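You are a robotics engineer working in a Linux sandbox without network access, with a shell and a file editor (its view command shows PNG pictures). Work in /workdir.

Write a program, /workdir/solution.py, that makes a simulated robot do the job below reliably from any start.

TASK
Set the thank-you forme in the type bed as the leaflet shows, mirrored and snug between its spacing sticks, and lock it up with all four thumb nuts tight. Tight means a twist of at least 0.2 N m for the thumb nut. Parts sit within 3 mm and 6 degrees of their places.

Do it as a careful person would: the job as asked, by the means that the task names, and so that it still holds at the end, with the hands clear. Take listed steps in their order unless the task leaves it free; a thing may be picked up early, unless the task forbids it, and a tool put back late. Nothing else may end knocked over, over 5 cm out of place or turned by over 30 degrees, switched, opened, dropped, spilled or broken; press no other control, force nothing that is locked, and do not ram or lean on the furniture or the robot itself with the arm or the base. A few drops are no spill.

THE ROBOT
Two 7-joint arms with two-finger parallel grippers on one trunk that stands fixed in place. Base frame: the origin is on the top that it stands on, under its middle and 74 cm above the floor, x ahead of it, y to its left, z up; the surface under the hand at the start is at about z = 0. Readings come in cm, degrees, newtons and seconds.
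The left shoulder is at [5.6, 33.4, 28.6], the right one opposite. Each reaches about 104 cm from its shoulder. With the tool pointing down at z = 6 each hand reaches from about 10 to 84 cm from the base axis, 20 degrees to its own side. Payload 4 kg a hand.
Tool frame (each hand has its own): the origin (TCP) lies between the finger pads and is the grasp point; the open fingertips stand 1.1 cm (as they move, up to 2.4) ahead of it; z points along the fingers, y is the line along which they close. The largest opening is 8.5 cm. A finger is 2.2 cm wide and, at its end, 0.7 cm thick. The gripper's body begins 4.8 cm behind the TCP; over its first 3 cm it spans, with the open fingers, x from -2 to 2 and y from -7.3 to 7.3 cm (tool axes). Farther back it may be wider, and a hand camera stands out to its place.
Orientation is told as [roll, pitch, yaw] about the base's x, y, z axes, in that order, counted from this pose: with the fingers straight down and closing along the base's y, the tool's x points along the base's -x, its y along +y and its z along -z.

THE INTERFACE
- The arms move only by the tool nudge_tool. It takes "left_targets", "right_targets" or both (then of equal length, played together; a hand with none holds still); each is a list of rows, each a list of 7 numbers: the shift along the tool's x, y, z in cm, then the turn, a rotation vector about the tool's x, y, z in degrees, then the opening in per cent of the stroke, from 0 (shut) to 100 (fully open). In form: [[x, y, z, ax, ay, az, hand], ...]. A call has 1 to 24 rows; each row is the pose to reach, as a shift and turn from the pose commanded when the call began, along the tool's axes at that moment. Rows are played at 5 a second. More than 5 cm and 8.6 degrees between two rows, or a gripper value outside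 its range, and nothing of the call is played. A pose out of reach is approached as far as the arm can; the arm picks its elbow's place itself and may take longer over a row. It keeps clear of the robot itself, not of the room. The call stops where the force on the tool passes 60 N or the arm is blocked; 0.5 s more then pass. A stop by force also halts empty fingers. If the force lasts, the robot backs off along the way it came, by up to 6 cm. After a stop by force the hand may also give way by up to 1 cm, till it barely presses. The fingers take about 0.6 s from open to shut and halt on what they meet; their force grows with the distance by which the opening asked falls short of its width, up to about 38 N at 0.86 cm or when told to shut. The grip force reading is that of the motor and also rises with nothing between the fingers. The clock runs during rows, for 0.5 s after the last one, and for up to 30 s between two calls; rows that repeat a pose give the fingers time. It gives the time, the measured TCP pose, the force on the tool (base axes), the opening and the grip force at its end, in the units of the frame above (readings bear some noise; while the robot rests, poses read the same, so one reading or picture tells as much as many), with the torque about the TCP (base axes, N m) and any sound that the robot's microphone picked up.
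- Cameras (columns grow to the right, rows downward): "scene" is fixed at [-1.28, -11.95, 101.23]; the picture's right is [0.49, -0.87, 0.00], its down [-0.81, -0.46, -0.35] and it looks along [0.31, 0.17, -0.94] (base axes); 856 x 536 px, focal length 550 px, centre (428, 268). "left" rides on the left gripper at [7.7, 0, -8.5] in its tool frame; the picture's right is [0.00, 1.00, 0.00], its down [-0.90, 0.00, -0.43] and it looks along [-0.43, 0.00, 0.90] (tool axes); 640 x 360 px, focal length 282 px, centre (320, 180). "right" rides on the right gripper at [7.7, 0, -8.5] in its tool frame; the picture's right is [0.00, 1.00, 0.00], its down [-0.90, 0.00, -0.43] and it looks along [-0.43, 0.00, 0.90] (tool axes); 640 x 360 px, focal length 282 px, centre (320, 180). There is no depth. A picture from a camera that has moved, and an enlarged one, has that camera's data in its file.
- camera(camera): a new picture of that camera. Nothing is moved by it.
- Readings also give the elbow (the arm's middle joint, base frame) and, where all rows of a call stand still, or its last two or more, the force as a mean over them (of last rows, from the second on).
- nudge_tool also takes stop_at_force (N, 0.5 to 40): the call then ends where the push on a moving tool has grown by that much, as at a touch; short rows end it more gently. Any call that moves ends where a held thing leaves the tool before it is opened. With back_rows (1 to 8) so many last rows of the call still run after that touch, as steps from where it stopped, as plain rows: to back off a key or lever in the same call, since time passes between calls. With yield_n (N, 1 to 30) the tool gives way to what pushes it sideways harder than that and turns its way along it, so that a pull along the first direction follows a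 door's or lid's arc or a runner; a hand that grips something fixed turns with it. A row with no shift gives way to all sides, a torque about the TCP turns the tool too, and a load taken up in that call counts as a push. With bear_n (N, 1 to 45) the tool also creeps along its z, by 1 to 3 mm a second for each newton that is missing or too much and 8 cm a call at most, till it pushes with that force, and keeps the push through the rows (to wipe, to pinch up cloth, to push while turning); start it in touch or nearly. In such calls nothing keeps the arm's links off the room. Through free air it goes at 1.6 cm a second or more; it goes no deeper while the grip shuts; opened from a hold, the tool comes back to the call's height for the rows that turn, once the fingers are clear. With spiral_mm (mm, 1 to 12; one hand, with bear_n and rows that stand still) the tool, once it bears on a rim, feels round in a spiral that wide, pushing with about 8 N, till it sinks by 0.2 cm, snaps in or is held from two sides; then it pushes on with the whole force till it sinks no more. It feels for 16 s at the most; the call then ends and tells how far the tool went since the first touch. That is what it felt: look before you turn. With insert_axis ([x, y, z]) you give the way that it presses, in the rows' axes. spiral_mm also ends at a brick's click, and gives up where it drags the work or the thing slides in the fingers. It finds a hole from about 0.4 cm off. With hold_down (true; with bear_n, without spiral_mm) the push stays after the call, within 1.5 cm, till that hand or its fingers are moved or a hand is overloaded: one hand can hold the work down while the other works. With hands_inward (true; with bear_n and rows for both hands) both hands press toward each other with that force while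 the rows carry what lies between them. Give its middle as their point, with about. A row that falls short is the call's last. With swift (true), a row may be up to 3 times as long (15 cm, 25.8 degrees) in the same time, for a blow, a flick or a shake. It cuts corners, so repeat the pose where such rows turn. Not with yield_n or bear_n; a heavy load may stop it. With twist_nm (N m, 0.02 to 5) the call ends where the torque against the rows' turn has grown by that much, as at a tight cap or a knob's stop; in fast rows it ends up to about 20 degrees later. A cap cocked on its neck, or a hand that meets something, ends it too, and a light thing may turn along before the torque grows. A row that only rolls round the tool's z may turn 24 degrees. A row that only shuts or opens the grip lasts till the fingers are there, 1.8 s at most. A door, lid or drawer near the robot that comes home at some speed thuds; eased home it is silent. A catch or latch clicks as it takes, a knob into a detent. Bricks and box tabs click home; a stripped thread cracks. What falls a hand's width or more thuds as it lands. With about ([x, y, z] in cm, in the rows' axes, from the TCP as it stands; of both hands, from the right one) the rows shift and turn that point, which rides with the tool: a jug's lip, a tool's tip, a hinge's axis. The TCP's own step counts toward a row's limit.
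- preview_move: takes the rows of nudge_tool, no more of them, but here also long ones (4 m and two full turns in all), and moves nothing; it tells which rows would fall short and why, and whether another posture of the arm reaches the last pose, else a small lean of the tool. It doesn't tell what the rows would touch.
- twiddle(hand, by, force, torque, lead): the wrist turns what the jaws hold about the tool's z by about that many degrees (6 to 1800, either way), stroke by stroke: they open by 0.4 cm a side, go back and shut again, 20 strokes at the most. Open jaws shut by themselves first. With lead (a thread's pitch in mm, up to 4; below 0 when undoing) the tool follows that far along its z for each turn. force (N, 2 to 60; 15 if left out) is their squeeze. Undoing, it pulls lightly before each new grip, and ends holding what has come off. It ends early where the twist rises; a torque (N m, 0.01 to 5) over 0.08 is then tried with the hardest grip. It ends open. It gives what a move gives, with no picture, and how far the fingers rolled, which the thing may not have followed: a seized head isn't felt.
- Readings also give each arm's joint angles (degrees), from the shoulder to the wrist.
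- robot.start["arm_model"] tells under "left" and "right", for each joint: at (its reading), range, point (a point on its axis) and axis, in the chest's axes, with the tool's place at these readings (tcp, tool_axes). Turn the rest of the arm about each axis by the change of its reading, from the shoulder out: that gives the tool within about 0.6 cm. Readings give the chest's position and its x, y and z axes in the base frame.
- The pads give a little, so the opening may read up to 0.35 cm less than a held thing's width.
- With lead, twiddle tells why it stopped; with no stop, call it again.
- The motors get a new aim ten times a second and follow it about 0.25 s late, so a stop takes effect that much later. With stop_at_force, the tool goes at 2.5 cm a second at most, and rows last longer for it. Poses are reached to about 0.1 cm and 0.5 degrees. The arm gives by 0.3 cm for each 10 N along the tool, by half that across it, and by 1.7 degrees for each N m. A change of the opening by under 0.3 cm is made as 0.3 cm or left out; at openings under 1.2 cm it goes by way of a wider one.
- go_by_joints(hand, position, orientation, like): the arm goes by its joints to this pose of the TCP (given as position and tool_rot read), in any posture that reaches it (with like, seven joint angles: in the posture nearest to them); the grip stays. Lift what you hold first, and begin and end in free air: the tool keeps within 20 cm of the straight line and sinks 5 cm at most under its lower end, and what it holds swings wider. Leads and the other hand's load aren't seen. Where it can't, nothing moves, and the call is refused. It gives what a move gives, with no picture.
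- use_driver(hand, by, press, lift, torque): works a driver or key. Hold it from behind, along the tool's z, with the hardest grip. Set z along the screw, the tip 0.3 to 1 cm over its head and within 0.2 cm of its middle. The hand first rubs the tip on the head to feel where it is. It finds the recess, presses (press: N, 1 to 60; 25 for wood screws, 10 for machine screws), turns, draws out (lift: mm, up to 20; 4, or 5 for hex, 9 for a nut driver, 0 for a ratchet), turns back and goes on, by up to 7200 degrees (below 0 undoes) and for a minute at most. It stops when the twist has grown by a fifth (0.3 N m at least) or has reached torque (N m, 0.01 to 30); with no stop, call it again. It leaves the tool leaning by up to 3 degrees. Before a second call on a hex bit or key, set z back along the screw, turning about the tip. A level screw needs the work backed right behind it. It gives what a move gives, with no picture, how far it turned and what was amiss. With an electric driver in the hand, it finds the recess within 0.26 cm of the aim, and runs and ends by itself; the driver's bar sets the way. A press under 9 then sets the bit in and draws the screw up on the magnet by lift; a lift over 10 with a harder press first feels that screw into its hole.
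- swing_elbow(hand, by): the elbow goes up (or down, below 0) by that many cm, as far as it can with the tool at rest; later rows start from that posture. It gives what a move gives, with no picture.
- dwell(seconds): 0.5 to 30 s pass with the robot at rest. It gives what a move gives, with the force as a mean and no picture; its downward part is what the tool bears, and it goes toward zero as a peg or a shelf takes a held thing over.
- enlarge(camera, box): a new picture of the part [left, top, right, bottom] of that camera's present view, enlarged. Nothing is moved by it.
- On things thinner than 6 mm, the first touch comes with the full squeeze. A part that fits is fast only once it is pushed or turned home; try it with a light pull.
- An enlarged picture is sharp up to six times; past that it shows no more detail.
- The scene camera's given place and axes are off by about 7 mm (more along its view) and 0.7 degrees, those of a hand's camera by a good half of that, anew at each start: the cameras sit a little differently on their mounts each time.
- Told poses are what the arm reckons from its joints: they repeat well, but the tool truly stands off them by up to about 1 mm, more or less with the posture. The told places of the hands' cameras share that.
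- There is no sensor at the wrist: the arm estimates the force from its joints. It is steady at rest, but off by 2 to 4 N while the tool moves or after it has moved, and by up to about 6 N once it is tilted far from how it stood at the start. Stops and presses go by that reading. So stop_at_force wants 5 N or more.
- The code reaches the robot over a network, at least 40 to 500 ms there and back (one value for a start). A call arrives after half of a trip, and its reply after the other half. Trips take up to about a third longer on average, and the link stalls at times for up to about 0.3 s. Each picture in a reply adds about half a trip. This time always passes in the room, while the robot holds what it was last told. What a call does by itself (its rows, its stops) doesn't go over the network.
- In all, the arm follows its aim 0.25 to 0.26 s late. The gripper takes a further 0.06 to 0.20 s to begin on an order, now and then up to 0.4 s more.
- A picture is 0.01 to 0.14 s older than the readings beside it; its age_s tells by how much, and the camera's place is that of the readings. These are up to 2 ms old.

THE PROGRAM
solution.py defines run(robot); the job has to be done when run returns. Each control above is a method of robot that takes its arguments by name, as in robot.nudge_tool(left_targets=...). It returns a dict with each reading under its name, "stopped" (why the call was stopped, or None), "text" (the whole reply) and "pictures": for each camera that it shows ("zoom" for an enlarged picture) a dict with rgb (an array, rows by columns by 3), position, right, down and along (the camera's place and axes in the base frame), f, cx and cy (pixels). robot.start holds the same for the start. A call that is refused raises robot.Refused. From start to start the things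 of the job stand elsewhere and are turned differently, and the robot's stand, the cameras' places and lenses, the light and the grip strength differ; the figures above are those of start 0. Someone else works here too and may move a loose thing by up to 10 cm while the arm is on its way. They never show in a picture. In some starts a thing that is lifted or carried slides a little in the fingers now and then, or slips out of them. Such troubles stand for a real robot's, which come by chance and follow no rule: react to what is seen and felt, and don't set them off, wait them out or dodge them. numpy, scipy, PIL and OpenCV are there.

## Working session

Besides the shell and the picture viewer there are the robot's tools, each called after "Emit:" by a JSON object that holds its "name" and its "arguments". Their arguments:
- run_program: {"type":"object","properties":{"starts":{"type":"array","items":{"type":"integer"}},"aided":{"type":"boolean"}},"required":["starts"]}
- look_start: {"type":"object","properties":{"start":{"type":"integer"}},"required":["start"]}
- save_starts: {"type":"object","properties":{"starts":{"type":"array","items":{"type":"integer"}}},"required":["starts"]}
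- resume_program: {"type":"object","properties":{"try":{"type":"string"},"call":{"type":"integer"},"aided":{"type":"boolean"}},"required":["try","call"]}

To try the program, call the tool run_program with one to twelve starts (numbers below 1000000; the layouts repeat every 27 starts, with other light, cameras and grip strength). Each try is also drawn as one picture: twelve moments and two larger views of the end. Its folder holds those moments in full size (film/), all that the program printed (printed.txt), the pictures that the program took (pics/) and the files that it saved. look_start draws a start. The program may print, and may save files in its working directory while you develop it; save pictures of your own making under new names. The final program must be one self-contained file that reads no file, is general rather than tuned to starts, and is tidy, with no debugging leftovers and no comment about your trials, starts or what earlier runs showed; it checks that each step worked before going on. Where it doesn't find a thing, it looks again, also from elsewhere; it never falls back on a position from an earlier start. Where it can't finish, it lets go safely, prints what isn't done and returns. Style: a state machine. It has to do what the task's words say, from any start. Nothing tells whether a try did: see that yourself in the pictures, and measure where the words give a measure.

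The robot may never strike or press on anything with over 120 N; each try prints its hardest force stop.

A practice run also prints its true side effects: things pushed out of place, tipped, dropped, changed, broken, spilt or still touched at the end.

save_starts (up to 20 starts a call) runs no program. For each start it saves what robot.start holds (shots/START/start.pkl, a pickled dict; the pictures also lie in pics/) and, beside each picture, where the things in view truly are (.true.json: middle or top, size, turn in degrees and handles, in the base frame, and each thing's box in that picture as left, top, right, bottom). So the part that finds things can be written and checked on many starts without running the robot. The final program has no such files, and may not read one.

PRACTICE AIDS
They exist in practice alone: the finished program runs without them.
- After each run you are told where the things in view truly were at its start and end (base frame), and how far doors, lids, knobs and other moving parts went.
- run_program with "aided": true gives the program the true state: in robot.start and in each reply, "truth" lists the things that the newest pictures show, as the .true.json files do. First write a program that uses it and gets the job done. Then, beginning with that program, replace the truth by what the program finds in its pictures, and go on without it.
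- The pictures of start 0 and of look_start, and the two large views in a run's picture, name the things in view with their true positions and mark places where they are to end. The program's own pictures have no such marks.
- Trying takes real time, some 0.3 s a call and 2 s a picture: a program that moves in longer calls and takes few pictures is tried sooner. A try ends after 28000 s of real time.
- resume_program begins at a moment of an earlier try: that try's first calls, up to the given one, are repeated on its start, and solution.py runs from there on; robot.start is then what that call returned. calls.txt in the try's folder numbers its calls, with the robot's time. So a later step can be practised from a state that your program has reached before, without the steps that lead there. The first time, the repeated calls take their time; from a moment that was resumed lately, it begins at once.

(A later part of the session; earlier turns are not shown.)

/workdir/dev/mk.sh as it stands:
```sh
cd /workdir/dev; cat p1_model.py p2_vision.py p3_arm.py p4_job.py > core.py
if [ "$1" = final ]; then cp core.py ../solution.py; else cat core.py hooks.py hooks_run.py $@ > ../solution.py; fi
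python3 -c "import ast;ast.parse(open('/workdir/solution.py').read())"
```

```bash
cd /workdir/dev; sed -n '1,178p;224,372p' p2_vision.py
```

```text
# ---------------------------------------------------------------- seeing

GOOD_FIT, FAIR_FIT = 0.6, 0.5


class View:
    """A picture with its camera's pose. The fingers of a hand, open by gap, are left out of it."""

    def __init__(self, picture, gap=None, mount_error=np.eye(4), table_colour=None):
        told = shift(*picture["position"])
        told[:3, :3] = np.transpose([picture["right"], picture["down"], picture["along"]])
        self.pose = told @ mount_error
        self.f = picture["f"]
        self.centre = np.array([picture["cx"], picture["cy"]]) - 0.5
        self.rgb = np.asarray(picture["rgb"], np.float32)
        self.log_colour = np.log(cv2.GaussianBlur(self.rgb, (0, 0), 0.8) + 4)
        self.table_colour = table_colour
        self.clear = np.pad(np.ones(np.subtract(self.rgb.shape[:2], 4), np.uint8), 2)
        for hull in () if gap is None else finger_hulls(gap - 0.1):
            corners = self.pixels(apply(inv(CAMERA @ mount_error), hull))
            cv2.fillConvexPoly(self.clear, cv2.convexHull(corners.astype(np.int32)), 0)

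    def pixels(self, local):
        return self.centre + self.f * local[..., :2] / np.maximum(local[..., 2:], 0.1)

    def project(self, points):
        return self.pixels(apply(inv(self.pose), points))

    def ground(self, pixels, z):
        """Where the rays through these pixels meet the level z."""
        flat = (np.asarray(pixels, float) - self.centre) / self.f
        rays = np.concatenate([flat, np.ones_like(flat[..., :1])], -1) @ self.pose[:3, :3].T
        return self.pose[:3, 3] + rays * (z - self.pose[2, 3]) / np.minimum(rays[..., 2:], -0.05)

    def shows(self, points):
        return sample(self.clear, self.project(points)[None])[0] > 0

    def mask(self, kind):
        """The pixels that have the colour of this kind of thing, judged against the table's."""
        colour = self.log_colour - self.table_colour
        red, yellow = colour[..., 0] - colour[..., 1], colour[..., 1] - colour[..., 2]
        light = colour[..., 1] - np.percentile(colour[..., 1], 75)
        table = (np.abs(red) < 0.1) & (np.abs(yellow) < 0.14) & (light > -0.6)
        masks = {"bar": red > 0.55,
                 "stick": (red < -0.33) & (yellow < -0.28),
                 "nut": (yellow > 0.55) & (red > 0.1) & (red < 0.55),
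                 "sort": (yellow > 0.1) & (yellow < 0.5) & (red > 0) & (red < 0.09 + yellow / 2),
                 "maybe bar": (red > 0.35) & (yellow < 0.3),
                 "maybe stick": red < 0.35 * yellow - 0.1,
                 "maybe nut": yellow > 0.3,
                 "maybe sort": table,
                 "pale": (yellow > -0.06) & (red > -0.06) & (red < 0.2),
                 "bed": (red + yellow < -0.1) & (red > -0.33) & (light < -0.25),
                 "case": (red > 0.14) & (red < 0.55) & (yellow < 0.3),
                 "table": table}
        return masks[kind].astype(np.uint8) & self.clear

    def paint(self, mask, things):
        """Draws the things into a mask, the farthest first. Glyphs come out as 0."""
        def outline(points):
            return np.int32(16 * np.clip(self.pixels(apply(local, points)), -2000, 2000))

        for thing in sorted(things, key=lambda thing: -norm(thing.pose[:3, 3] - self.pose[:3, 3])):
            local = inv(self.pose) @ thing.pose
            for piece in thing.shape.solids:
                cv2.fillConvexPoly(mask, cv2.convexHull(outline(piece)), 1, shift=4)
            if thing.shape.glyph and local[:3, 2] @ local[:3, 3] < -SORT_HEIGHT / 2:
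                cv2.fillPoly(mask, [outline(ring @ np.eye(2, 3) + (0, 0, SORT_HEIGHT / 2))
                                    for ring in thing.shape.glyph], 0, shift=4)
        return mask

    def covered(self, things):
        """The pixels on these things and close by them."""
        return cv2.dilate(self.paint(np.zeros_like(self.clear), things), np.ones((7, 7), np.uint8))

    def hide(self, things):
        """Leaves these things' pixels out of all fits."""
        self.clear = self.clear & (1 - self.covered(things))

    def blobs(self, kind, z, known=()):
        """The rectangle round each patch of a kind's colour at level z: pose, length, width."""
        mask = self.mask(kind) & (1 - self.covered(known))
        mask = cv2.morphologyEx(mask, cv2.MORPH_OPEN, np.ones((3, 3), np.uint8))
        for contour in cv2.findContours(mask, cv2.RETR_EXTERNAL, cv2.CHAIN_APPROX_NONE)[0]:
            outline = self.ground(contour[:, 0], z)[:, :2].astype(np.float32)
            centre, (length, width), yaw = cv2.minAreaRect(outline)
            if width > length:
                length, width, yaw = width, length, yaw + 90
            if cv2.contourArea(outline) > max(1.5, 0.45 * length * width):
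                yield shift(*centre, z) @ turn(z=yaw), length, width


def sample(image, pixels):
    pixels = np.clip(pixels, -9, 9999).astype(np.float32)
    return cv2.remap(image, pixels[..., 0], pixels[..., 1], cv2.INTER_LINEAR)


def find_edges(shape, view, local, reach):
    """Looks across each visible edge of a shape, posed in the camera's frame, for its image.

    Returns the edge points, the pixels found, the normals there, whether an edge was
    found at all, and the picture's scale in pixels to the cm."""
    points, along, face, other_face, outward, contrast = shape.edges.transpose(1, 0, 2)
    sight = inv(local)[:3, 3] - points
    pixels = view.pixels(apply(local, points))
    shown = ((sight * face).sum(1) > 0) != ((sight * other_face).sum(1) > 0)
    shown &= sample(view.clear, pixels[None])[0] > 0
    if shown.sum() < 12:
        return None
    points, pixels = points[shown], pixels[shown]
    tangent = view.pixels(apply(local, points + 0.01 * along[shown])) - pixels
    tangent /= norm(tangent, axis=1, keepdims=True) + 1e-12
    normal = tangent[:, ::-1] * (1, -1)
    outside = view.pixels(apply(local, points + 0.01 * outward[shown])) - pixels
    normal *= np.sign((normal * outside).sum(1))[:, None]

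    scale = view.f / np.median(apply(local, points)[:, 2])
    radius = np.clip(reach * scale, 2.5, 60)
    steps = np.arange(-radius - 3, radius + 3.1, 0.5)
    across = pixels[:, None] + normal[:, None] * steps[:, None]
    profile = np.mean([sample(view.rgb, across + k * tangent[:, None]) for k in (-1, 0, 1)], axis=0)
    slope = gaussian_filter1d(profile, 1.6, axis=1, order=1)
    fall = -(gaussian_filter1d(np.log(profile + 8), 2, axis=1, order=1)
             * contrast[shown, None]).sum(2) * sample(view.clear, across)
    gate = np.clip(2 * fall / (np.abs(fall).max(1, keepdims=True) + 1e-6), 0, 1)
    score = norm(slope, axis=2) * gate
    best = np.argmax((score * np.exp(-0.5 * (steps / radius) ** 2))[:, 5:-5], axis=1) + 5
    rows = np.arange(len(best))
    before, peak, after = (score[rows, best + k] for k in (-1, 0, 1))
    fine = np.clip((after - before) / np.maximum(2 * (2 * peak - before - after), 1e-6), -1, 1)
    found = pixels + normal * (steps[best] + 0.5 * fine)[:, None]
    return points, found, normal, (fall[rows, best] > 0.012) & (peak > 0.8), scale


def fit_edges(shape, views, local_pose, spread, reach):
    """Finds the x for which the shape at local_pose(x, view) best meets the pictures' edges.

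    spread is how far each part of x is expected to be from zero. Also returns the share of
    the edges that are met."""
    spread = np.asarray(spread, float)
    x = np.zeros(len(spread))
    for radius in np.geomspace(reach, 0.06, 6):
        marks = [(view, find_edges(shape, view, local_pose(x, view), radius)) for view in views]
        marks = [(view, *mark) for view, mark in marks if mark]
        if not marks:
            return x, 0.0

        def misses(guess):
            return np.concatenate([
                ((view.pixels(apply(local_pose(guess, view), points)) - found) * normal).sum(1)
                for view, points, found, normal, _, _ in marks])

        real = np.concatenate([mark[4] for mark in marks])
        scale = np.mean([mark[5] for mark in marks])
        for _ in range(4):
            miss = misses(x)
            slopes = np.transpose([(misses(x + step) - miss) * 1e3 for step in np.diag(spread) / 1e3])
            weight = real / (1 + (miss / max(0.6, radius * scale / 3)) ** 2) * 60 * len(marks) / len(miss)
            weighted = slopes.T * weight
            x = x - spread * np.linalg.solve(weighted @ slopes + np.eye(len(x)),
                                             weighted @ miss + x / spread)
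    return x, float(np.mean(real / (1 + (misses(x) / max(1.2, 0.045 * scale)) ** 4)))


LYING = (1, 1, 0.02, 0.05, 0.05, 10)


def fit(shape, pose, views, spread=LYING, reach=0.5):
    """The thing of this shape that the views show near the given pose."""
    x, quality = fit_edges(shape, views, lambda x, view: inv(view.pose) @ moved(pose, x), spread, reach)
    return Thing(shape, moved(pose, x), quality)


def best_fit(shape, poses, views, spread=LYING, reach=0.5):
    return max((fit(shape, pose, views, spread, reach) for pose in poses),
               key=lambda thing: thing.quality)


def find_plain_parts(view, floor):
    """The sticks, bars and nuts that lie flat. floor(pose) is the level that they lie on."""
    things = []
    for shape in (STICK, BAR, NUT):
        for pose, length, width in view.blobs(shape.kind, shape.size[2] / 2):
            if -1 < length - shape.size[0] < 2.2 and -0.6 < width - shape.size[1] < 2:
                pose[:3, 3] = view.ground(view.project(pose[:3, 3]), floor(pose) + pose[2, 3])
                things.append(best_fit(shape, lookalikes(shape, pose) if shape is BAR else [pose], [view]))
    return [thing for thing in things if thing.quality > GOOD_FIT]


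def face_picture(shape, scale, parallax):
    """A sort's face, wood bright and glyph dark, at so many pixels to the cm.

    The top of the raised glyph appears shifted against the wood by the parallax."""
    size = np.floor(shape.size[:2] * scale).astype(int)
    face = np.ones(size[::-1] * 4, np.float32)
    for offset in np.linspace(0, parallax, 3):
        cv2.fillPoly(face, [np.int32(((ring + offset) * scale + size / 2) * 4) for ring in shape.glyph], 0)
    return cv2.GaussianBlur(cv2.resize(face, tuple(size), interpolation=cv2.INTER_AREA), (0, 0), 0.6)


def match_glyphs(view, centre, radius, floor, scale=9):
    """Compares the view within a radius with the face of each sort, turned every way.

    For each place that looks like a sort, yields the rival matches there, the best first."""
    level = floor(shift(*centre[:2])) + SORT_HEIGHT - RELIEF
    ticks = np.arange(-radius - 2, radius + 2, 1 / scale)
    grid = np.stack([*np.meshgrid(ticks, ticks), np.zeros((len(ticks),) * 2)], -1)
    tone = cv2.GaussianBlur(view.log_colour @ np.float32(WOOD), (0, 0), 0.4 * view.f / view.pose[2, 3] / scale)
    wood = view.mask("pale").astype(np.float32)
    patch = np.ones((2 * scale,) * 2, np.uint8)
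    matches = []
    for yaw in range(0, 360, 6):
        plane = shift(*centre[:2], level) @ turn(z=yaw)
        eye = apply(inv(plane), view.pose[:3, 3])
        pixels = view.pixels(apply(inv(view.pose) @ plane, grid))
        plan = sample(tone, pixels)
        likely = ((cv2.blur(sample(wood, pixels), (3 * scale,) * 2) > 0.06)
                  & (cv2.morphologyEx(plan, cv2.MORPH_GRADIENT, patch) > 0.25)
                  & (cv2.erode(sample(view.clear, pixels), patch) > 0))
        for shape in SORTS.values() if likely.any() else ():
            face = face_picture(shape, scale, -RELIEF * eye[:2] / eye[2])
            score = cv2.matchTemplate(plan, face, cv2.TM_CCOEFF_NORMED)
            for row, column in np.argwhere((score > 0.65) & (score == cv2.dilate(score, None))):
                if likely[row + face.shape[0] // 2, column + face.shape[1] // 2]:
                    y, x = ticks[[row, column]] + (np.array(face.shape) - 1) / 2 / scale
                    matches.append(Thing(shape, plane @ shift(x, y), score[row, column]))
    matches.sort(key=lambda match: -match.quality)
    while matches:
        first, rivals = matches[0], {}
        for match in matches:
            if apart(match.pose, first.pose) < 1 and match.quality > first.quality - 0.12:
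                rivals.setdefault((match.shape, match.pose[:3, 0] @ first.pose[:3, 0] > 0), match)
        matches = [match for match in matches if apart(match.pose, first.pose) > 2]
        yield list(rivals.values())[:4]


def find_sorts(view, centre, radius, floor):
    """The sorts that stand face up within a radius, told apart by their glyphs."""
    things = []
    for rivals in match_glyphs(view, centre, radius, floor):
        fits = []
        for match in rivals:
            pose = match.pose.copy()
            base = floor(pose)
            pose[:3, 3] = view.ground(view.project(pose[:3, 3]), base + SORT_HEIGHT - RELIEF)
            pose[2, 3] = base + SORT_HEIGHT / 2
            thing = fit(match.shape, pose, [view], reach=0.15)
            thing.quality *= max(rival.quality for rival in rivals if rival.shape is match.shape)
            fits.append(thing)
        things.append(max(fits, key=lambda thing: thing.quality))
    return [thing for thing in things if thing.quality > FAIR_FIT
            and view.shows(apply(thing.pose, thing.shape.corners[1::2])).all()]


CUBE_TURNS = [turn(*vector) for vector in Rotation.create_group("O").as_rotvec(degrees=True)]


class Silhouettes:
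    """Fits a part that may lie any way up to the patches of its colour in some views."""

    def __init__(self, shape, views, known, supports):
        self.shape, self.views, self.supports = shape, views, supports
        self.random = np.random.default_rng(0)
        self.known = [view.paint(np.zeros_like(view.clear), known) for view in views]
        self.sure = [view.mask(shape.kind) for view in views]
        self.against = [view.clear & (1 - (sure | view.mask(f"maybe {shape.kind}")))
                        for view, sure in zip(views, self.sure)]

    def votes(self, pose):
        """How many more pixels are explained with the part at this pose, and how many change."""
        gained = changed = 0
        for view, known, sure, against in zip(self.views, self.known, self.sure, self.against):
            painted = view.paint(known.copy(), [Thing(self.shape, pose)])
            change = (painted ^ known) & (sure | against)
            count = cv2.countNonZero(change)
            gained += count - 2 * cv2.countNonZero(change & (painted ^ sure))
            changed += count
        return gained, changed

    def gap(self, pose):
        """How far the part floats over what it could rest on."""
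        points = apply(pose, self.shape.body)
        return np.min(points[:, 2] - levels(points, self.supports))

    def score(self, pose):
        gained, gap = self.votes(pose)[0], self.gap(pose)
        return gained - abs(gained) * (0.3 * max(-gap, 0) + 0.1 * np.clip(gap, 0, 0.6))

    def climb(self, pose, spread, steps):
        best = self.score(pose)
        for scale in np.geomspace(1, 0.05, steps):
            trial = moved(pose, self.random.normal(size=6) * spread * scale * (self.random.random(6) < 0.5))
            if self.random.random() < 0.3 and spread[2]:
                trial = raised(trial, -self.gap(trial))
            score = self.score(trial)
            if score > best:
                best, pose = score, trial
        return pose

    def thing(self, pose):
        gained, changed = self.votes(pose)
        return Thing(self.shape, pose, gained / max(changed, 500))

    def near(self, pose):
        """The part close to a known pose."""
        return self.thing(self.climb(pose, (0.4, 0.4, 0, 0, 0, 8), 200))

    def anywhere(self, pose):
        """The part within a few cm of a pose, turned any way."""
        for reach in (1.5, 0.5):
            poses = [self.climb(pose @ way, [reach] * 3 + [25 * reach] * 3, 200) for way in CUBE_TURNS]
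            pose = max((self.climb(pose, [0.3] * 3 + [10] * 3, 300)
                        for pose in sorted(poses, key=self.score)[-4:]), key=self.score)
        return self.thing(pose)

    def sharpened(self, pose):
        """A stick, bar or nut fitted to the edges near a rough pose: level, unless it fits better aslant."""
        shape = self.shape
        rim = shift(z=NUT_RIM if shape is NUT else 0)
        level = shift(*(pose @ rim)[:3, 3]) @ turn(z=heading(pose[:, 0])) @ inv(rim)
        flat = best_fit(shape, lookalikes(shape, level), self.views, (1, 1, 0.3, 0.02, 0.02, 10), 0.7)
        aslant = best_fit(shape, lookalikes(shape, pose), self.views, (0.3, 0.3, 0.5, 10, 10, 10), 0.4)
        if shape is NUT and self.gap(flat.pose) < -NUT_RIM:
            flat.pose = flat.pose @ rim @ turn(x=180) @ inv(rim)
        return flat if flat.quality > aslant.quality - 0.08 else aslant
```

```bash
cd /workdir/dev; cat dry.sh; awk 'length>118{print FILENAME": "FNR}' ../solution.py; python3 -m pyflakes ../solution.py 2>&1 | head; timeout 560 sh dry.sh 2>&1 | tail -25 | cut -c1-160
```

```text
export OMP_NUM_THREADS=1 OPENBLAS_NUM_THREADS=1; python3 ${1:-dry.py} 0 1 2 3 4 5 6 7 8 9 > /tmp/a.txt 2>&1 & python3 ${1:-dry.py} 10 11 12 13 14 15 16 17 18 19 > /tmp/b.txt 2>&1; wait; cat /tmp/a.txt /tmp/b.txt
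python3.13: No module named pyflakes
0 [6, 6] rows 8444 minc 1.9@2509 up 0.22@39 t15 park [16.0, -60.0] N:r5 art:r15
1 [6, 6] rows 8194 minc 0.8@2318 up 0.24@27 t18 park [35.0, -33.0] survey [-7. -1.] no camera ca ick:r0(0.6) bar:r13>10 nut:r25>25 nut:r20>20
2 [6, 6] rows 8459 minc 0.7@2509 up 0.17@2 t18 park [35.0, -33.0] bar:r21>20 nut:r20>20
3 [6, 6] rows 8405 minc 0.7@2068 up 0.21@256 t19 park [35.0, -28.0] ick:r5 bar:l25>25 nut:l30>30 nut:l10>10 nut:l15>15
4 [6, 6] rows 8686 minc 0.6@1072 up 0.18@10 t16 park [16.0, -60.0] N:r10 art:l5 art:l25 bar:r20>20 nut:r35>35
5 [6, 6] rows 8388 minc 0.4@491 up 0.22@327 t17 park [35.0, -33.0] bar:l10>10 nut:r5>5
6 [6, 6] rows 8350 minc 1.6@2431 up 0.23@310 t17 park [33.0, -43.0] bar:r0>0 nut:r10>10
7 [6, 6] rows 8302 minc 1.6@1297 up 0.11@2 t18 park [35.0, -33.0] ick:r5 H:l15 ick:r10 Y:l5 art:l5 ick:r10 nut:r5>5
8 [6, 6] rows 8704 minc 0.6@2733 up 0.16@8 t18 park [16.0, -60.0] art:r5 bar:l30>30 DRAG[  9. -15.] bar:l15>15 nut:l5>5
9 [6, 6] rows 7978 minc 1.8@125 up 0.16@4 t14 park [33.0, -43.0] H:l15 art:l5 Y:l5 ick:l5
10 [6, 6] rows 6876 minc 0.6@2164 up 0.25@324 t12 park [33.0, -43.0] H:l5 art:l5 art:l5 ick:r20 nut:l20>20
11 [6, 6] rows 6793 minc 0.6@2343 up 0.20@333 t15 park [33.0, -43.0] bar:l13>10 nut:l15>15
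12 [6, 6] rows 8370 minc -1.3@6903 up 0.15@211 t17 park [31.0, -18.0] survey [-6.  8.] no camera ca ick:r5 bar:r10>10 nut:l15>15 nut:r10>10 nut:r15>15
13 [6, 6] rows 8383 minc 0.7@2109 up 0.21@39 t15 park [16.0, -60.0] art:r5 art:r10 ick:r30 nut:r25>25
14 [6, 6] rows 6719 minc 0.9@3899 up 0.18@284 t12 park [35.0, -33.0] ick:l30
15 [6, 6] rows 6914 minc 0.7@1177 up 0.16@156 t17 park [33.0, -23.0] survey [-9. 10.] no camera ca ick:r15 bar:l15>15 nut:r15>15
16 [6, 6] rows 8192 minc 0.7@5321 up 0.15@3 t15 park [16.0, -60.0] N:l5
17 [6, 6] rows 8618 minc 1.0@5665 up 0.22@14 t17 park [16.0, -60.0] N:r10 ick:r15 nut:l5>5 nut:r35>35
18 [6, 6] rows 8342 minc 1.6@5407 up 0.19@34 t16 park [16.0, -60.0] T:r5 nut:l10>10
19 [6, 6] rows 6992 minc 0.7@5575 up 0.23@16 t14 park [16.0, -60.0] T:r5 N:r5 K:r5 art:r15
```

```bash
cd /workdir/dev; sh mk.sh final; md5sum ../solution.py; wc -l ../solution.py; grep -n "truth\|open(\|_log" ../solution.py
```

```text
63eae9d07b1a21a317496c53acd50174  ../solution.py
1923 ../solution.py
```

Emit:
{"name": "run_program", "arguments": {"starts": [162,163,165,166,169,170,171,174,175,177,179,181]}}

```text
start 162: the program ran to its end; ended at 2812 s after 1090 calls; force stops 0; side effects: none; picture: runs/037_start162/film.png
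truly, at the start (base frame, cm): spacing stick middle [21.5, -13.6, 0.7], turned -115.0 degrees; letter t type middle [33.3, 30.8, 1.7], turned -89.0 degrees; letter h type middle [40.1, 42.9, 1.7], turned 91.0 degrees; letter a type middle [26.4, 24.7, 1.7], turned -86.0 degrees; letter n type middle [26.2, 36.7, 1.7], turned -89.0 degrees; letter k type middle [40.4, 24.9, 1.7], turned 89.0 degrees; spacing stick middle [29.6, -19.1, 0.7], turned -78.0 degrees; heart ornament middle [33.1, 42.8, 1.7], turned -93.0 degrees; letter y type middle [40.2, 36.9, 1.7], turned -89.0 degrees; letter o type middle [26.3, 30.7, 1.7], turned -87.0 degrees; letter u type middle [33.4, 24.8, 1.7], turned 91.0 degrees; heart ornament middle [26.1, 42.7, 1.7], turned 95.0 degrees; spacing stick middle [39.3, -14.9, 0.7], turned -105.0 degrees; lock bar middle [50.0, -9.5, 0.7], turned 177.0 degrees; lock bar middle [50.8, -23.1, 0.7], turned 60.0 degrees; thumb nut middle [21.1, -22.9, 0.8], turned -74.0 degrees
truly, at the end (base frame, cm): spacing stick middle [41.5, 2.9, 1.7], turned -90.0 degrees; letter t type middle [43.8, -2.4, 2.2], turned -90.0 degrees; letter h type middle [43.8, 0.1, 2.2], turned -90.0 degrees; letter a type middle [43.8, 2.9, 2.2], turned -90.0 degrees; letter n type middle [43.8, 5.5, 2.2], turned -90.0 degrees; letter k type middle [43.8, 8.1, 2.2], turned -90.0 degrees; spacing stick middle [36.9, 2.9, 1.7], turned -90.0 degrees; heart ornament middle [39.2, -2.5, 2.2], turned -90.0 degrees; letter y type middle [39.2, 0.1, 2.2], turned -90.0 degrees; letter o type middle [39.2, 2.7, 2.2], turned -90.0 degrees; letter u type middle [39.2, 5.6, 2.2], turned -90.0 degrees; heart ornament middle [39.2, 8.3, 2.2], turned -90.0 degrees; spacing stick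 middle [46.1, 2.9, 1.7], turned -90.0 degrees; lock bar middle [41.4, 12.0, 1.7], turned 180.0 degrees; lock bar middle [33.6, 3.0, 1.7], turned -90.0 degrees; thumb nut middle [38.3, 13.2, 3.1], turned -46.0 degrees
carry: the part has slipped out of the fingers
pick: the fingers did not close squarely on the K
carry: the part has slipped out of the fingers
carry: the part has slipped out of the fingers
carry: the part has slipped out of the fingers
The forme is set and locked up.

start 163: the program ran to its end; ended at 3099 s after 918 calls; force stops 0; side effects: none; picture: runs/037_start163/film.png
truly, at the start (base frame, cm): spacing stick middle [13.9, 10.9, 0.7], turned -136.0 degrees; letter t type middle [54.2, 36.8, 1.7], turned -145.0 degrees; letter h type middle [68.0, 38.0, 1.7], turned 35.0 degrees; letter a type middle [45.2, 39.1, 1.7], turned -142.0 degrees; letter n type middle [55.1, 46.0, 1.7], turned -145.0 degrees; letter k type middle [53.2, 27.7, 1.7], turned 33.0 degrees; spacing stick middle [15.3, 8.0, 0.7], turned -135.0 degrees; heart ornament middle [64.0, 43.7, 1.7], turned -149.0 degrees; letter y type middle [63.1, 34.5, 1.7], turned -145.0 degrees; letter o type middle [50.1, 42.6, 1.7], turned -143.0 degrees; letter u type middle [49.2, 33.4, 1.7], turned 35.0 degrees; heart ornament middle [60.0, 49.5, 1.7], turned 39.0 degrees; spacing stick middle [28.0, -3.5, 0.7], turned 62.0 degrees; lock bar middle [21.6, 27.9, 0.7], turned 100.0 degrees; lock bar middle [8.7, 20.3, 0.7], turned -142.0 degrees; thumb nut middle [2.3, 8.3, 0.8], turned -172.0 degrees
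truly, at the end (base frame, cm): spacing stick middle [36.4, 19.5, 1.7], turned -141.0 degrees; letter t type middle [36.6, 10.7, 2.2], turned -141.0 degrees; letter h type middle [38.6, 12.3, 2.2], turned -141.0 degrees; letter a type middle [40.7, 14.0, 2.2], turned -141.0 degrees; letter n type middle [42.7, 15.6, 2.2], turned -141.0 degrees; letter k type middle [44.7, 17.3, 2.2], turned -141.0 degrees; spacing stick middle [39.3, 15.8, 1.7], turned -141.0 degrees; heart ornament middle [33.6, 14.2, 2.2], turned -141.0 degrees; letter y type middle [35.6, 15.8, 2.2], turned -141.0 degrees; letter o type middle [37.7, 17.5, 2.2], turned -141.0 degrees; letter u type middle [39.9, 19.3, 2.2], turned -141.0 degrees; heart ornament middle [42.0, 21.0, 2.2], turned -141.0 degrees; spacing stick middle [42.2, 12.2, 1.7], turned 39.0 degrees; lock bar middle [46.3, 21.6, 1.7], turned 128.0 degrees; lock bar middle [34.4, 21.9, 1.7], turned -141.0 degrees; thumb nut middle [36.1, 24.9, 3.1], turned -146.0 degrees
carry: the part has slipped out of the fingers
pick: the fingers did not close squarely on the thumb nut
The forme is set and locked up.

start 165: the program ran to its end; ended at 1938 s after 692 calls; force stops 0; side effects: none; picture: runs/037_start165/film.png
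truly, at the start (base frame, cm): spacing stick middle [11.9, 19.3, 0.7], turned -136.0 degrees; letter t type middle [59.7, 49.7, 1.7], turned -161.0 degrees; letter h type middle [73.3, 46.9, 1.7], turned 19.0 degrees; letter a type middle [51.7, 54.4, 1.7], turned -158.0 degrees; letter n type middle [63.1, 58.3, 1.7], turned -161.0 degrees; letter k type middle [56.2, 41.2, 1.7], turned 17.0 degrees; spacing stick middle [15.7, 17.3, 0.7], turned -124.0 degrees; heart ornament middle [71.0, 53.6, 1.7], turned -165.0 degrees; letter y type middle [67.6, 45.0, 1.7], turned -161.0 degrees; letter o type middle [57.4, 56.3, 1.7], turned -159.0 degrees; letter u type middle [54.0, 47.8, 1.7], turned 19.0 degrees; heart ornament middle [68.8, 60.2, 1.7], turned 23.0 degrees; spacing stick middle [27.7, 13.3, 0.7], turned -117.0 degrees; lock bar middle [21.1, 39.7, 0.7], turned -24.0 degrees; lock bar middle [18.2, -10.4, 0.7], turned -17.0 degrees; thumb nut middle [5.4, 19.2, 0.8], turned -135.0 degrees
truly, at the end (base frame, cm): spacing stick middle [38.7, 29.0, 1.7], turned 45.0 degrees; letter t type middle [39.8, 20.4, 2.2], turned -135.0 degrees; letter h type middle [41.6, 22.2, 2.2], turned -135.0 degrees; letter a type middle [43.6, 24.1, 2.2], turned -135.0 degrees; letter n type middle [45.4, 26.0, 2.2], turned -135.0 degrees; letter k type middle [47.2, 27.8, 2.2], turned -135.0 degrees; spacing stick middle [42.0, 25.8, 1.7], turned -135.0 degrees; heart ornament middle [36.5, 23.6, 2.2], turned -135.0 degrees; letter y type middle [38.3, 25.4, 2.2], turned -135.0 degrees; letter o type middle [40.2, 27.3, 2.2], turned -135.0 degrees; letter u type middle [42.2, 29.3, 2.2], turned -135.0 degrees; heart ornament middle [44.1, 31.2, 2.2], turned -135.0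 degrees; spacing stick middle [45.2, 22.5, 1.7], turned -135.0 degrees; lock bar middle [48.4, 32.2, 1.7], turned 135.0 degrees; lock bar middle [36.4, 31.4, 1.7], turned -135.0 degrees; thumb nut middle [46.9, 35.3, 3.1], turned -101.0 degrees
The forme is set and locked up.

start 166: the program ran to its end; ended at 1955 s after 748 calls; force stops 0; side effects: none; picture: runs/037_start166/film.png
truly, at the start (base frame, cm): spacing stick middle [19.2, -20.8, 0.7], turned -83.0 degrees; letter t type middle [28.6, 28.6, 1.7], turned -91.0 degrees; letter h type middle [35.9, 40.4, 1.7], turned 89.0 degrees; letter a type middle [21.5, 22.7, 1.7], turned -88.0 degrees; letter n type middle [21.7, 34.7, 1.7], turned -91.0 degrees; letter k type middle [35.5, 22.4, 1.7], turned 87.0 degrees; spacing stick middle [24.7, -23.0, 0.7], turned -81.0 degrees; heart ornament middle [28.9, 40.6, 1.7], turned -95.0 degrees; letter y type middle [35.7, 34.4, 1.7], turned -91.0 degrees; letter o type middle [21.6, 28.7, 1.7], turned -89.0 degrees; letter u type middle [28.5, 22.6, 1.7], turned 89.0 degrees; heart ornament middle [21.9, 40.7, 1.7], turned 93.0 degrees; spacing stick middle [32.7, -19.3, 0.7], turned 124.0 degrees; lock bar middle [9.0, -18.1, 0.7], turned -106.0 degrees; lock bar middle [55.0, -38.8, 0.7], turned 8.0 degrees; thumb nut middle [31.4, -41.4, 0.8], turned -98.0 degrees
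truly, at the end (base frame, cm): spacing stick middle [31.9, -2.1, 1.7], turned -90.0 degrees; letter t type middle [38.8, -7.4, 2.2], turned -90.0 degrees; letter h type middle [38.8, -4.9, 2.2], turned -90.0 degrees; letter a type middle [38.8, -2.1, 2.2], turned -90.0 degrees; letter n type middle [38.7, 0.5, 2.2], turned -90.0 degrees; letter k type middle [38.7, 3.1, 2.2], turned -90.0 degrees; spacing stick middle [36.5, -2.1, 1.7], turned -90.0 degrees; heart ornament middle [34.2, -7.5, 2.2], turned -90.0 degrees; letter y type middle [34.2, -4.9, 2.2], turned -90.0 degrees; letter o type middle [34.2, -2.3, 2.2], turned -90.0 degrees; letter u type middle [34.1, 0.6, 2.2], turned -90.0 degrees; heart ornament middle [34.1, 3.3, 2.2], turned -90.0 degrees; spacing stick middle [41.1, -2.1, 1.7], turned 90.0 degrees; lock bar middle [36.3, 7.1, 1.7], turned 180.0 degrees; lock bar middle [28.6, -2.1, 1.7], turned -90.0 degrees; thumb nut middle [27.4, -5.3, 3.1], turned -46.0 degrees
The forme is set and locked up.

start 169: the program ran to its end; ended at 2759 s after 754 calls; force stops 0; side effects: none; picture: runs/037_start169/film.png
truly, at the start (base frame, cm): spacing stick middle [24.4, 26.4, 0.7], turned -127.0 degrees; letter t type middle [68.3, 43.7, 1.7], turned -127.0 degrees; letter h type middle [81.1, 49.1, 1.7], turned 53.0 degrees; letter a type middle [59.1, 43.1, 1.7], turned -124.0 degrees; letter n type middle [66.4, 52.7, 1.7], turned -127.0 degrees; letter k type middle [70.3, 34.7, 1.7], turned 51.0 degrees; spacing stick middle [24.9, 18.7, 0.7], turned -131.0 degrees; heart ornament middle [75.6, 53.3, 1.7], turned -131.0 degrees; letter y type middle [77.5, 44.3, 1.7], turned -127.0 degrees; letter o type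 middle [62.7, 47.9, 1.7], turned -125.0 degrees; letter u type middle [64.7, 38.9, 1.7], turned 53.0 degrees; heart ornament middle [70.0, 57.5, 1.7], turned 57.0 degrees; spacing stick middle [30.3, 14.4, 0.7], turned -131.0 degrees; lock bar middle [41.7, 12.4, 0.7], turned -70.0 degrees; lock bar middle [36.8, -2.7, 0.7], turned 34.0 degrees; thumb nut middle [17.2, 25.6, 0.8], turned -129.0 degrees
truly, at the end (base frame, cm): spacing stick middle [48.6, 25.6, 1.7], turned -135.0 degrees; letter t type middle [46.5, 20.2, 2.2], turned -135.0 degrees; letter h type middle [48.3, 22.0, 2.2], turned -135.0 degrees; letter a type middle [50.2, 24.0, 2.2], turned -135.0 degrees; letter n type middle [52.0, 25.8, 2.2], turned -135.0 degrees; letter k type middle [53.8, 27.6, 2.2], turned -135.0 degrees; spacing stick middle [45.3, 28.8, 1.7], turned -135.0 degrees; heart ornament middle [50.7, 31.0, 2.2], turned -135.0 degrees; letter y type middle [44.9, 25.2, 2.2], turned -135.0 degrees; letter o type middle [46.8, 27.1, 2.2], turned -135.0 degrees; letter u type middle [48.8, 29.1, 2.2], turned -135.0 degrees; heart ornament middle [43.1, 23.4, 2.2], turned -135.0 degrees; spacing stick middle [51.9, 22.4, 1.7], turned -135.0 degrees; lock bar middle [55.0, 32.0, 1.7], turned 135.0 degrees; lock bar middle [43.0, 31.1, 1.7], turned -136.0 degrees; thumb nut middle [58.1, 30.5, 3.1], turned -96.0 degrees
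The forme is set and locked up.

start 170: the program ran to its end; ended at 2687 s after 939 calls; force stops 0; side effects: none; picture: runs/037_start170/film.png
truly, at the start (base frame, cm): spacing stick middle [12.7, -12.0, 0.7], turned -97.0 degrees; letter t type middle [35.4, 28.0, 1.7], turned -70.0 degrees; letter h type middle [37.9, 41.6, 1.7], turned 110.0 degrees; letter a type middle [30.8, 20.0, 1.7], turned -67.0 degrees; letter n type middle [26.8, 31.3, 1.7], turned -70.0 degrees; letter k type middle [44.0, 24.7, 1.7], turned 108.0 degrees; spacing stick middle [23.3, -19.4, 0.7], turned -83.0 degrees; heart ornament middle [31.3, 39.3, 1.7], turned -74.0 degrees; letter y type middle [39.9, 36.0, 1.7], turned -70.0 degrees; letter o type middle [28.8, 25.6, 1.7], turned -68.0 degrees; letter u type middle [37.4, 22.3, 1.7], turned 110.0 degrees; heart ornament middle [24.7, 36.9, 1.7], turned 114.0 degrees; spacing stick middle [28.1, -25.3, 0.7], turned -80.0 degrees; lock bar middle [37.9, -18.8, 0.7], turned -131.0 degrees; lock bar middle [0.0, -15.4, 0.7], turned 119.0 degrees; thumb nut middle [22.3, -36.3, 0.8], turned -52.0 degrees
truly, at the end (base frame, cm): spacing stick middle [31.8, -2.1, 1.7], turned 90.0 degrees; letter h type middle [38.7, -4.9, 2.2], turned -90.0 degrees; letter a type middle [38.7, -2.1, 2.2], turned -90.0 degrees; letter n type middle [38.7, 0.5, 2.2], turned -90.0 degrees; letter k type middle [38.7, 3.0, 2.2], turned -90.0 degrees; spacing stick middle [41.0, -2.1, 1.7], turned -90.0 degrees; heart ornament middle [34.1, 3.2, 2.2], turned -90.0 degrees; letter y type middle [34.1, -5.0, 2.2], turned -90.0 degrees; letter o type middle [34.1, -2.3, 2.2], turned -90.0 degrees; letter u type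 middle [34.1, 0.5, 2.2], turned -90.0 degrees; heart ornament middle [34.1, -7.5, 2.2], turned -90.0 degrees; spacing stick middle [36.4, -2.1, 1.7], turned -90.0 degrees; lock bar middle [36.3, 7.0, 1.7], turned 180.0 degrees; lock bar middle [28.6, -2.1, 1.7], turned -90.0 degrees; thumb nut middle [27.4, 1.1, 3.1], turned 26.0 degrees; thumb nut middle [27.4, -5.3, 3.1], turned 62.0 degrees
carry: the part has slipped out of the fingers
carry: the part has slipped out of the fingers
carry: the part has slipped out of the fingers
The forme is set and locked up.

start 171: the program ran to its end; ended at 2352 s after 705 calls; force stops 0; side effects: none; picture: runs/037_start171/film.png
truly, at the start (base frame, cm): spacing stick middle [28.5, 30.0, 0.7], turned -160.0 degrees; letter t type middle [67.6, 41.5, 1.7], turned -136.0 degrees; letter h type middle [81.1, 44.9, 1.7], turned 44.0 degrees; letter a type middle [58.4, 42.3, 1.7], turned -133.0 degrees; letter n type middle [67.0, 50.7, 1.7], turned -136.0 degrees; letter k type middle [68.2, 32.3, 1.7], turned 42.0 degrees; spacing stick middle [30.3, 21.0, 0.7], turned -134.0 degrees; heart ornament middle [76.2, 49.9, 1.7], turned -140.0 degrees; letter y type middle [76.8, 40.7, 1.7], turned -136.0 degrees; letter o type middle [62.7, 46.5, 1.7], turned -134.0 degrees; letter u type middle [63.3, 37.3, 1.7], turned 44.0 degrees; heart ornament middle [71.3, 54.9, 1.7], turned 48.0 degrees; spacing stick middle [29.5, 12.2, 0.7], turned -156.0 degrees; lock bar middle [44.9, 8.8, 0.7], turned 152.0 degrees; lock bar middle [41.5, -0.7, 0.7], turned -52.0 degrees; thumb nut middle [17.8, 7.0, 0.8], turned 155.0 degrees
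truly, at the end (base frame, cm): spacing stick middle [49.3, 25.5, 1.7], turned -135.0 degrees; letter t type middle [50.4, 16.8, 2.2], turned -135.0 degrees; letter h type middle [52.2, 18.6, 2.2], turned -135.0 degrees; letter a type middle [54.2, 20.6, 2.2], turned -135.0 degrees; letter n type middle [56.0, 22.4, 2.2], turned -135.0 degrees; letter k type middle [57.8, 24.2, 2.2], turned -135.0 degrees; spacing stick middle [55.8, 19.0, 1.7], turned -135.0 degrees; heart ornament middle [47.1, 20.0, 2.2], turned -135.0 degrees; letter y type middle [48.9, 21.8, 2.2], turned -135.0 degrees; letter o type middle [50.8, 23.7, 2.2], turned -135.0 degrees; letter u type middle [52.8, 25.7, 2.2], turned -135.0 degrees; heart ornament middle [54.7, 27.6, 2.2], turned -135.0 degrees; spacing stick middle [52.6, 22.2, 1.7], turned -135.0 degrees; lock bar middle [58.9, 28.6, 1.7], turned 135.0 degrees; lock bar middle [47.1, 27.8, 1.7], turned -135.0 degrees; thumb nut middle [43.9, 26.4, 3.1], turned -122.0 degrees
The forme is set and locked up.

start 174: the program ran to its end; ended at 1794 s after 712 calls; force stops 0; side effects: none; picture: runs/037_start174/film.png
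truly, at the start (base frame, cm): spacing stick middle [17.5, 23.7, 0.7], turned -10.0 degrees; letter t type middle [57.3, 43.8, 1.7], turned -156.0 degrees; letter h type middle [71.1, 42.2, 1.7], turned 24.0 degrees; letter a type middle [49.0, 47.7, 1.7], turned -153.0 degrees; letter n type middle [59.9, 52.6, 1.7], turned -156.0 degrees; letter k type middle [54.6, 34.9, 1.7], turned 22.0 degrees; spacing stick middle [22.7, 13.2, 0.7], turned -118.0 degrees; heart ornament middle [68.2, 48.6, 1.7], turned -160.0 degrees; letter y type middle [65.6, 39.8, 1.7], turned -156.0 degrees; letter o type middle [54.4, 50.2, 1.7], turned -154.0 degrees; letter u type middle [51.8, 41.3, 1.7], turned 24.0 degrees; heart ornament middle [65.4, 55.0, 1.7], turned 28.0 degrees; spacing stick middle [25.4, 3.0, 0.7], turned -131.0 degrees; lock bar middle [36.3, -1.8, 0.7], turned -20.0 degrees; lock bar middle [8.0, -10.3, 0.7], turned -116.0 degrees; thumb nut middle [6.8, 13.1, 0.8], turned -169.0 degrees
truly, at the end (base frame, cm): spacing stick middle [42.2, 18.4, 1.7], turned 45.0 degrees; letter t type middle [43.4, 9.8, 2.2], turned -135.0 degrees; letter h type middle [45.2, 11.6, 2.2], turned -135.0 degrees; letter a type middle [47.1, 13.5, 2.2], turned -135.0 degrees; letter n type middle [49.0, 15.4, 2.2], turned -135.0 degrees; letter k type middle [50.8, 17.2, 2.2], turned -135.0 degrees; spacing stick middle [45.5, 15.2, 1.7], turned -135.0 degrees; heart ornament middle [40.1, 13.0, 2.2], turned -135.0 degrees; letter y type middle [41.9, 14.8, 2.2], turned -135.0 degrees; letter o type middle [43.7, 16.7, 2.2], turned -135.0 degrees; letter u type middle [45.7, 18.7, 2.2], turned -135.0 degrees; heart ornament middle [47.7, 20.6, 2.2], turned -135.0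 degrees; spacing stick middle [48.8, 11.9, 1.7], turned 45.0 degrees; lock bar middle [51.9, 21.7, 1.7], turned 135.0 degrees; lock bar middle [40.0, 20.7, 1.7], turned -135.0 degrees; thumb nut middle [41.4, 23.8, 3.1], turned -136.0 degrees
The forme is set and locked up.

start 175: the program ran to its end; ended at 2069 s after 726 calls; force stops 0; side effects: none; picture: runs/037_start175/film.png
truly, at the start (base frame, cm): spacing stick middle [17.0, -26.7, 0.7], turned -110.0 degrees; letter t type middle [28.9, 23.5, 1.7], turned -89.0 degrees; letter h type middle [35.6, 35.6, 1.7], turned 91.0 degrees; letter n type middle [21.8, 29.3, 1.7], turned -89.0 degrees; letter k type middle [36.0, 17.6, 1.7], turned 89.0 degrees; spacing stick middle [25.3, -20.9, 0.7], turned -86.0 degrees; heart ornament middle [28.6, 35.5, 1.7], turned -93.0 degrees; letter y type middle [35.8, 29.6, 1.7], turned -89.0 degrees; letter o type middle [21.9, 23.3, 1.7], turned -87.0 degrees; letter u type middle [29.0, 17.5, 1.7], turned 91.0 degrees; heart ornament middle [21.6, 35.3, 1.7], turned 95.0 degrees; spacing stick middle [31.3, -19.2, 0.7], turned -73.0 degrees; lock bar middle [39.7, -18.8, 0.7], turned -106.0 degrees; lock bar middle [16.5, -7.7, 0.7], turned -123.0 degrees; thumb nut middle [17.6, -38.8, 0.8], turned -58.0 degrees; thumb nut middle [38.0, -28.0, 0.8], turned -57.0 degrees
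truly, at the end (base frame, cm): spacing stick middle [31.8, -2.1, 1.7], turned -90.0 degrees; letter h type middle [38.7, -4.8, 2.2], turned -90.0 degrees; letter a type middle [38.7, -2.1, 2.2], turned -90.0 degrees; letter n type middle [38.7, 0.6, 2.2], turned -90.0 degrees; letter k type middle [38.7, 3.1, 2.2], turned -90.0 degrees; spacing stick middle [36.4, -2.1, 1.7], turned -90.0 degrees; letter y type middle [34.1, -4.9, 2.2], turned -90.0 degrees; letter o type middle [34.1, -2.3, 2.2], turned -90.0 degrees; letter u type middle [34.1, 0.6, 2.2], turned -90.0 degrees; heart ornament middle [34.1, 3.3, 2.2], turned -90.0 degrees; spacing stick middle [41.0, -2.1, 1.7], turned -90.0 degrees; lock bar middle [28.6, -2.1, 1.7], turned -90.0 degrees; lock bar middle [36.4, 6.9, 1.7], turned 180.0 degrees; thumb nut middle [27.4, 1.1, 3.1], turned -72.0 degrees; thumb nut middle [39.6, 8.2, 3.1], turned -33.0 degrees; thumb nut middle [27.4, -5.3, 3.1], turned -43.0 degrees
The forme is set and locked up.

start 177: the program ran to its end; ended at 1828 s after 677 calls; force stops 0; side effects: none; picture: runs/037_start177/film.png
truly, at the start (base frame, cm): spacing stick middle [14.5, 21.8, 0.7], turned -141.0 degrees; letter t type middle [51.1, 51.4, 1.7], turned -136.0 degrees; letter h type middle [64.6, 54.6, 1.7], turned 44.0 degrees; letter a type middle [42.0, 52.3, 1.7], turned -133.0 degrees; letter n type middle [50.6, 60.6, 1.7], turned -136.0 degrees; letter k type middle [51.6, 42.2, 1.7], turned 42.0 degrees; spacing stick middle [13.1, 13.5, 0.7], turned -136.0 degrees; heart ornament middle [59.8, 59.7, 1.7], turned -140.0 degrees; letter y type middle [60.3, 50.5, 1.7], turned -136.0 degrees; letter o type middle [46.3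, 56.5, 1.7], turned -134.0 degrees; letter u type middle [46.8, 47.3, 1.7], turned 44.0 degrees; heart ornament middle [55.0, 64.8, 1.7], turned 48.0 degrees; spacing stick middle [24.5, 11.3, 0.7], turned -133.0 degrees; lock bar middle [24.0, 38.4, 0.7], turned -151.0 degrees; lock bar middle [25.9, -4.0, 0.7], turned 48.0 degrees; thumb nut middle [6.0, 21.0, 0.8], turned -147.0 degrees
truly, at the end (base frame, cm): spacing stick middle [38.4, 22.2, 1.7], turned 45.0 degrees; letter t type middle [36.3, 16.8, 2.2], turned -135.0 degrees; letter h type middle [38.1, 18.6, 2.2], turned -135.0 degrees; letter a type middle [40.1, 20.6, 2.2], turned -135.0 degrees; letter n type middle [41.9, 22.4, 2.2], turned -135.0 degrees; letter k type middle [43.7, 24.3, 2.2], turned -135.0 degrees; spacing stick middle [35.1, 25.5, 1.7], turned -135.0 degrees; heart ornament middle [33.0, 20.0, 2.2], turned -135.0 degrees; letter y type middle [34.8, 21.8, 2.2], turned -135.0 degrees; letter o type middle [36.6, 23.8, 2.2], turned -135.0 degrees; letter u type middle [38.7, 25.7, 2.2], turned -135.0 degrees; heart ornament middle [40.6, 27.6, 2.2], turned -135.0 degrees; spacing stick middle [41.7, 19.0, 1.7], turned -135.0 degrees; lock bar middle [44.8, 28.7, 1.7], turned 135.0 degrees; lock bar middle [32.9, 27.8, 1.7], turned -135.0 degrees; thumb nut middle [43.4, 31.8, 3.1], turned -59.0 degrees
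The forme is set and locked up.

start 179: the program ran to its end; ended at 2326 s after 789 calls; force stops 0; side effects: none; picture: runs/037_start179/film.png
truly, at the start (base frame, cm): spacing stick middle [18.2, -18.2, 0.7], turned -126.0 degrees; letter t type middle [36.9, 29.8, 1.7], turned -94.0 degrees; letter h type middle [44.8, 41.2, 1.7], turned 86.0 degrees; letter a type middle [29.4, 24.3, 1.7], turned -91.0 degrees; letter n type middle [30.4, 36.3, 1.7], turned -94.0 degrees; letter k type middle [43.4, 23.2, 1.7], turned 84.0 degrees; spacing stick middle [25.2, -27.2, 0.7], turned -94.0 degrees; heart ornament middle [37.8, 41.7, 1.7], turned -98.0 degrees; letter y type middle [44.3, 35.2, 1.7], turned -94.0 degrees; letter o type middle [29.9, 30.3, 1.7], turned -92.0 degrees; letter u type middle [36.4, 23.8, 1.7], turned 86.0 degrees; heart ornament middle [30.8, 42.3, 1.7], turned 90.0 degrees; spacing stick middle [30.6, -21.1, 0.7], turned -73.0 degrees; lock bar middle [40.6, -19.0, 0.7], turned -131.0 degrees; lock bar middle [54.0, -33.9, 0.7], turned -11.0 degrees; thumb nut middle [14.6, -34.8, 0.8], turned -59.0 degrees
truly, at the end (base frame, cm): spacing stick middle [36.4, -2.1, 1.7], turned -90.0 degrees; letter t type middle [38.7, -7.4, 2.2], turned -90.0 degrees; letter h type middle [38.7, -4.9, 2.2], turned -90.0 degrees; letter a type middle [38.7, -2.1, 2.2], turned -90.0 degrees; letter n type middle [38.7, 0.5, 2.2], turned -90.0 degrees; letter k type middle [38.7, 3.1, 2.2], turned -90.0 degrees; spacing stick middle [31.8, -2.1, 1.7], turned -90.0 degrees; heart ornament middle [34.1, -7.5, 2.2], turned -90.0 degrees; letter y type middle [34.1, -4.9, 2.2], turned -90.0 degrees; letter o type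 middle [34.1, -2.3, 2.2], turned -90.0 degrees; letter u type middle [34.1, 0.6, 2.2], turned -90.0 degrees; heart ornament middle [34.1, 3.3, 2.2], turned -90.0 degrees; spacing stick middle [41.0, -2.0, 1.7], turned -90.0 degrees; lock bar middle [36.3, 7.0, 1.7], turned -179.0 degrees; lock bar middle [28.6, -2.1, 1.7], turned -90.0 degrees; thumb nut middle [33.1, 8.2, 3.1], turned -60.0 degrees
The forme is set and locked up.

start 181: the program ran to its end; ended at 1972 s after 717 calls; force stops 0; side effects: none; picture: runs/037_start181/film.png
truly, at the start (base frame, cm): spacing stick middle [15.4, -11.9, 0.7], turned -85.0 degrees; letter t type middle [35.3, 31.3, 1.7], turned -71.0 degrees; letter h type middle [38.1, 44.9, 1.7], turned 109.0 degrees; letter a type middle [30.6, 23.4, 1.7], turned -68.0 degrees; letter n type middle [26.8, 34.7, 1.7], turned -71.0 degrees; letter k type middle [43.9, 27.8, 1.7], turned 107.0 degrees; spacing stick middle [23.3, -13.0, 0.7], turned -118.0 degrees; heart ornament middle [31.5, 42.6, 1.7], turned -75.0 degrees; letter y type middle [40.0, 39.2, 1.7], turned -71.0 degrees; letter o type middle [28.7, 29.0, 1.7], turned -69.0 degrees; letter u type middle [37.2, 25.6, 1.7], turned 109.0 degrees; heart ornament middle [24.9, 40.4, 1.7], turned 113.0 degrees; spacing stick middle [30.6, -22.5, 0.7], turned -96.0 degrees; lock bar middle [51.2, -15.0, 0.7], turned 39.0 degrees; lock bar middle [58.5, -26.5, 0.7], turned -179.0 degrees; thumb nut middle [18.0, -26.2, 0.8], turned 108.0 degrees
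truly, at the end (base frame, cm): spacing stick middle [36.8, 2.9, 1.7], turned -90.0 degrees; letter t type middle [43.7, -2.4, 2.2], turned -90.0 degrees; letter h type middle [43.7, 0.1, 2.2], turned -90.0 degrees; letter a type middle [43.7, 2.9, 2.2], turned -90.0 degrees; letter n type middle [43.7, 5.5, 2.2], turned -90.0 degrees; letter k type middle [43.7, 8.1, 2.2], turned -90.0 degrees; spacing stick middle [46.0, 2.9, 1.7], turned -90.0 degrees; heart ornament middle [39.1, 8.3, 2.2], turned -90.0 degrees; letter y type middle [39.1, 0.1, 2.2], turned -90.0 degrees; letter o type middle [39.1, 2.7, 2.2], turned -90.0 degrees; letter u type middle [39.1, 5.6, 2.2], turned -90.0 degrees; heart ornament middle [39.1, -2.5, 2.2], turned -90.0 degrees; spacing stick middle [41.4, 2.9, 1.7], turned -90.0 degrees; lock bar middle [41.4, 12.0, 1.7], turned 180.0 degrees; lock bar middle [33.6, 3.0, 1.7], turned -90.0 degrees; thumb nut middle [32.4, 6.1, 3.1], turned 55.0 degrees
The forme is set and locked up.
```

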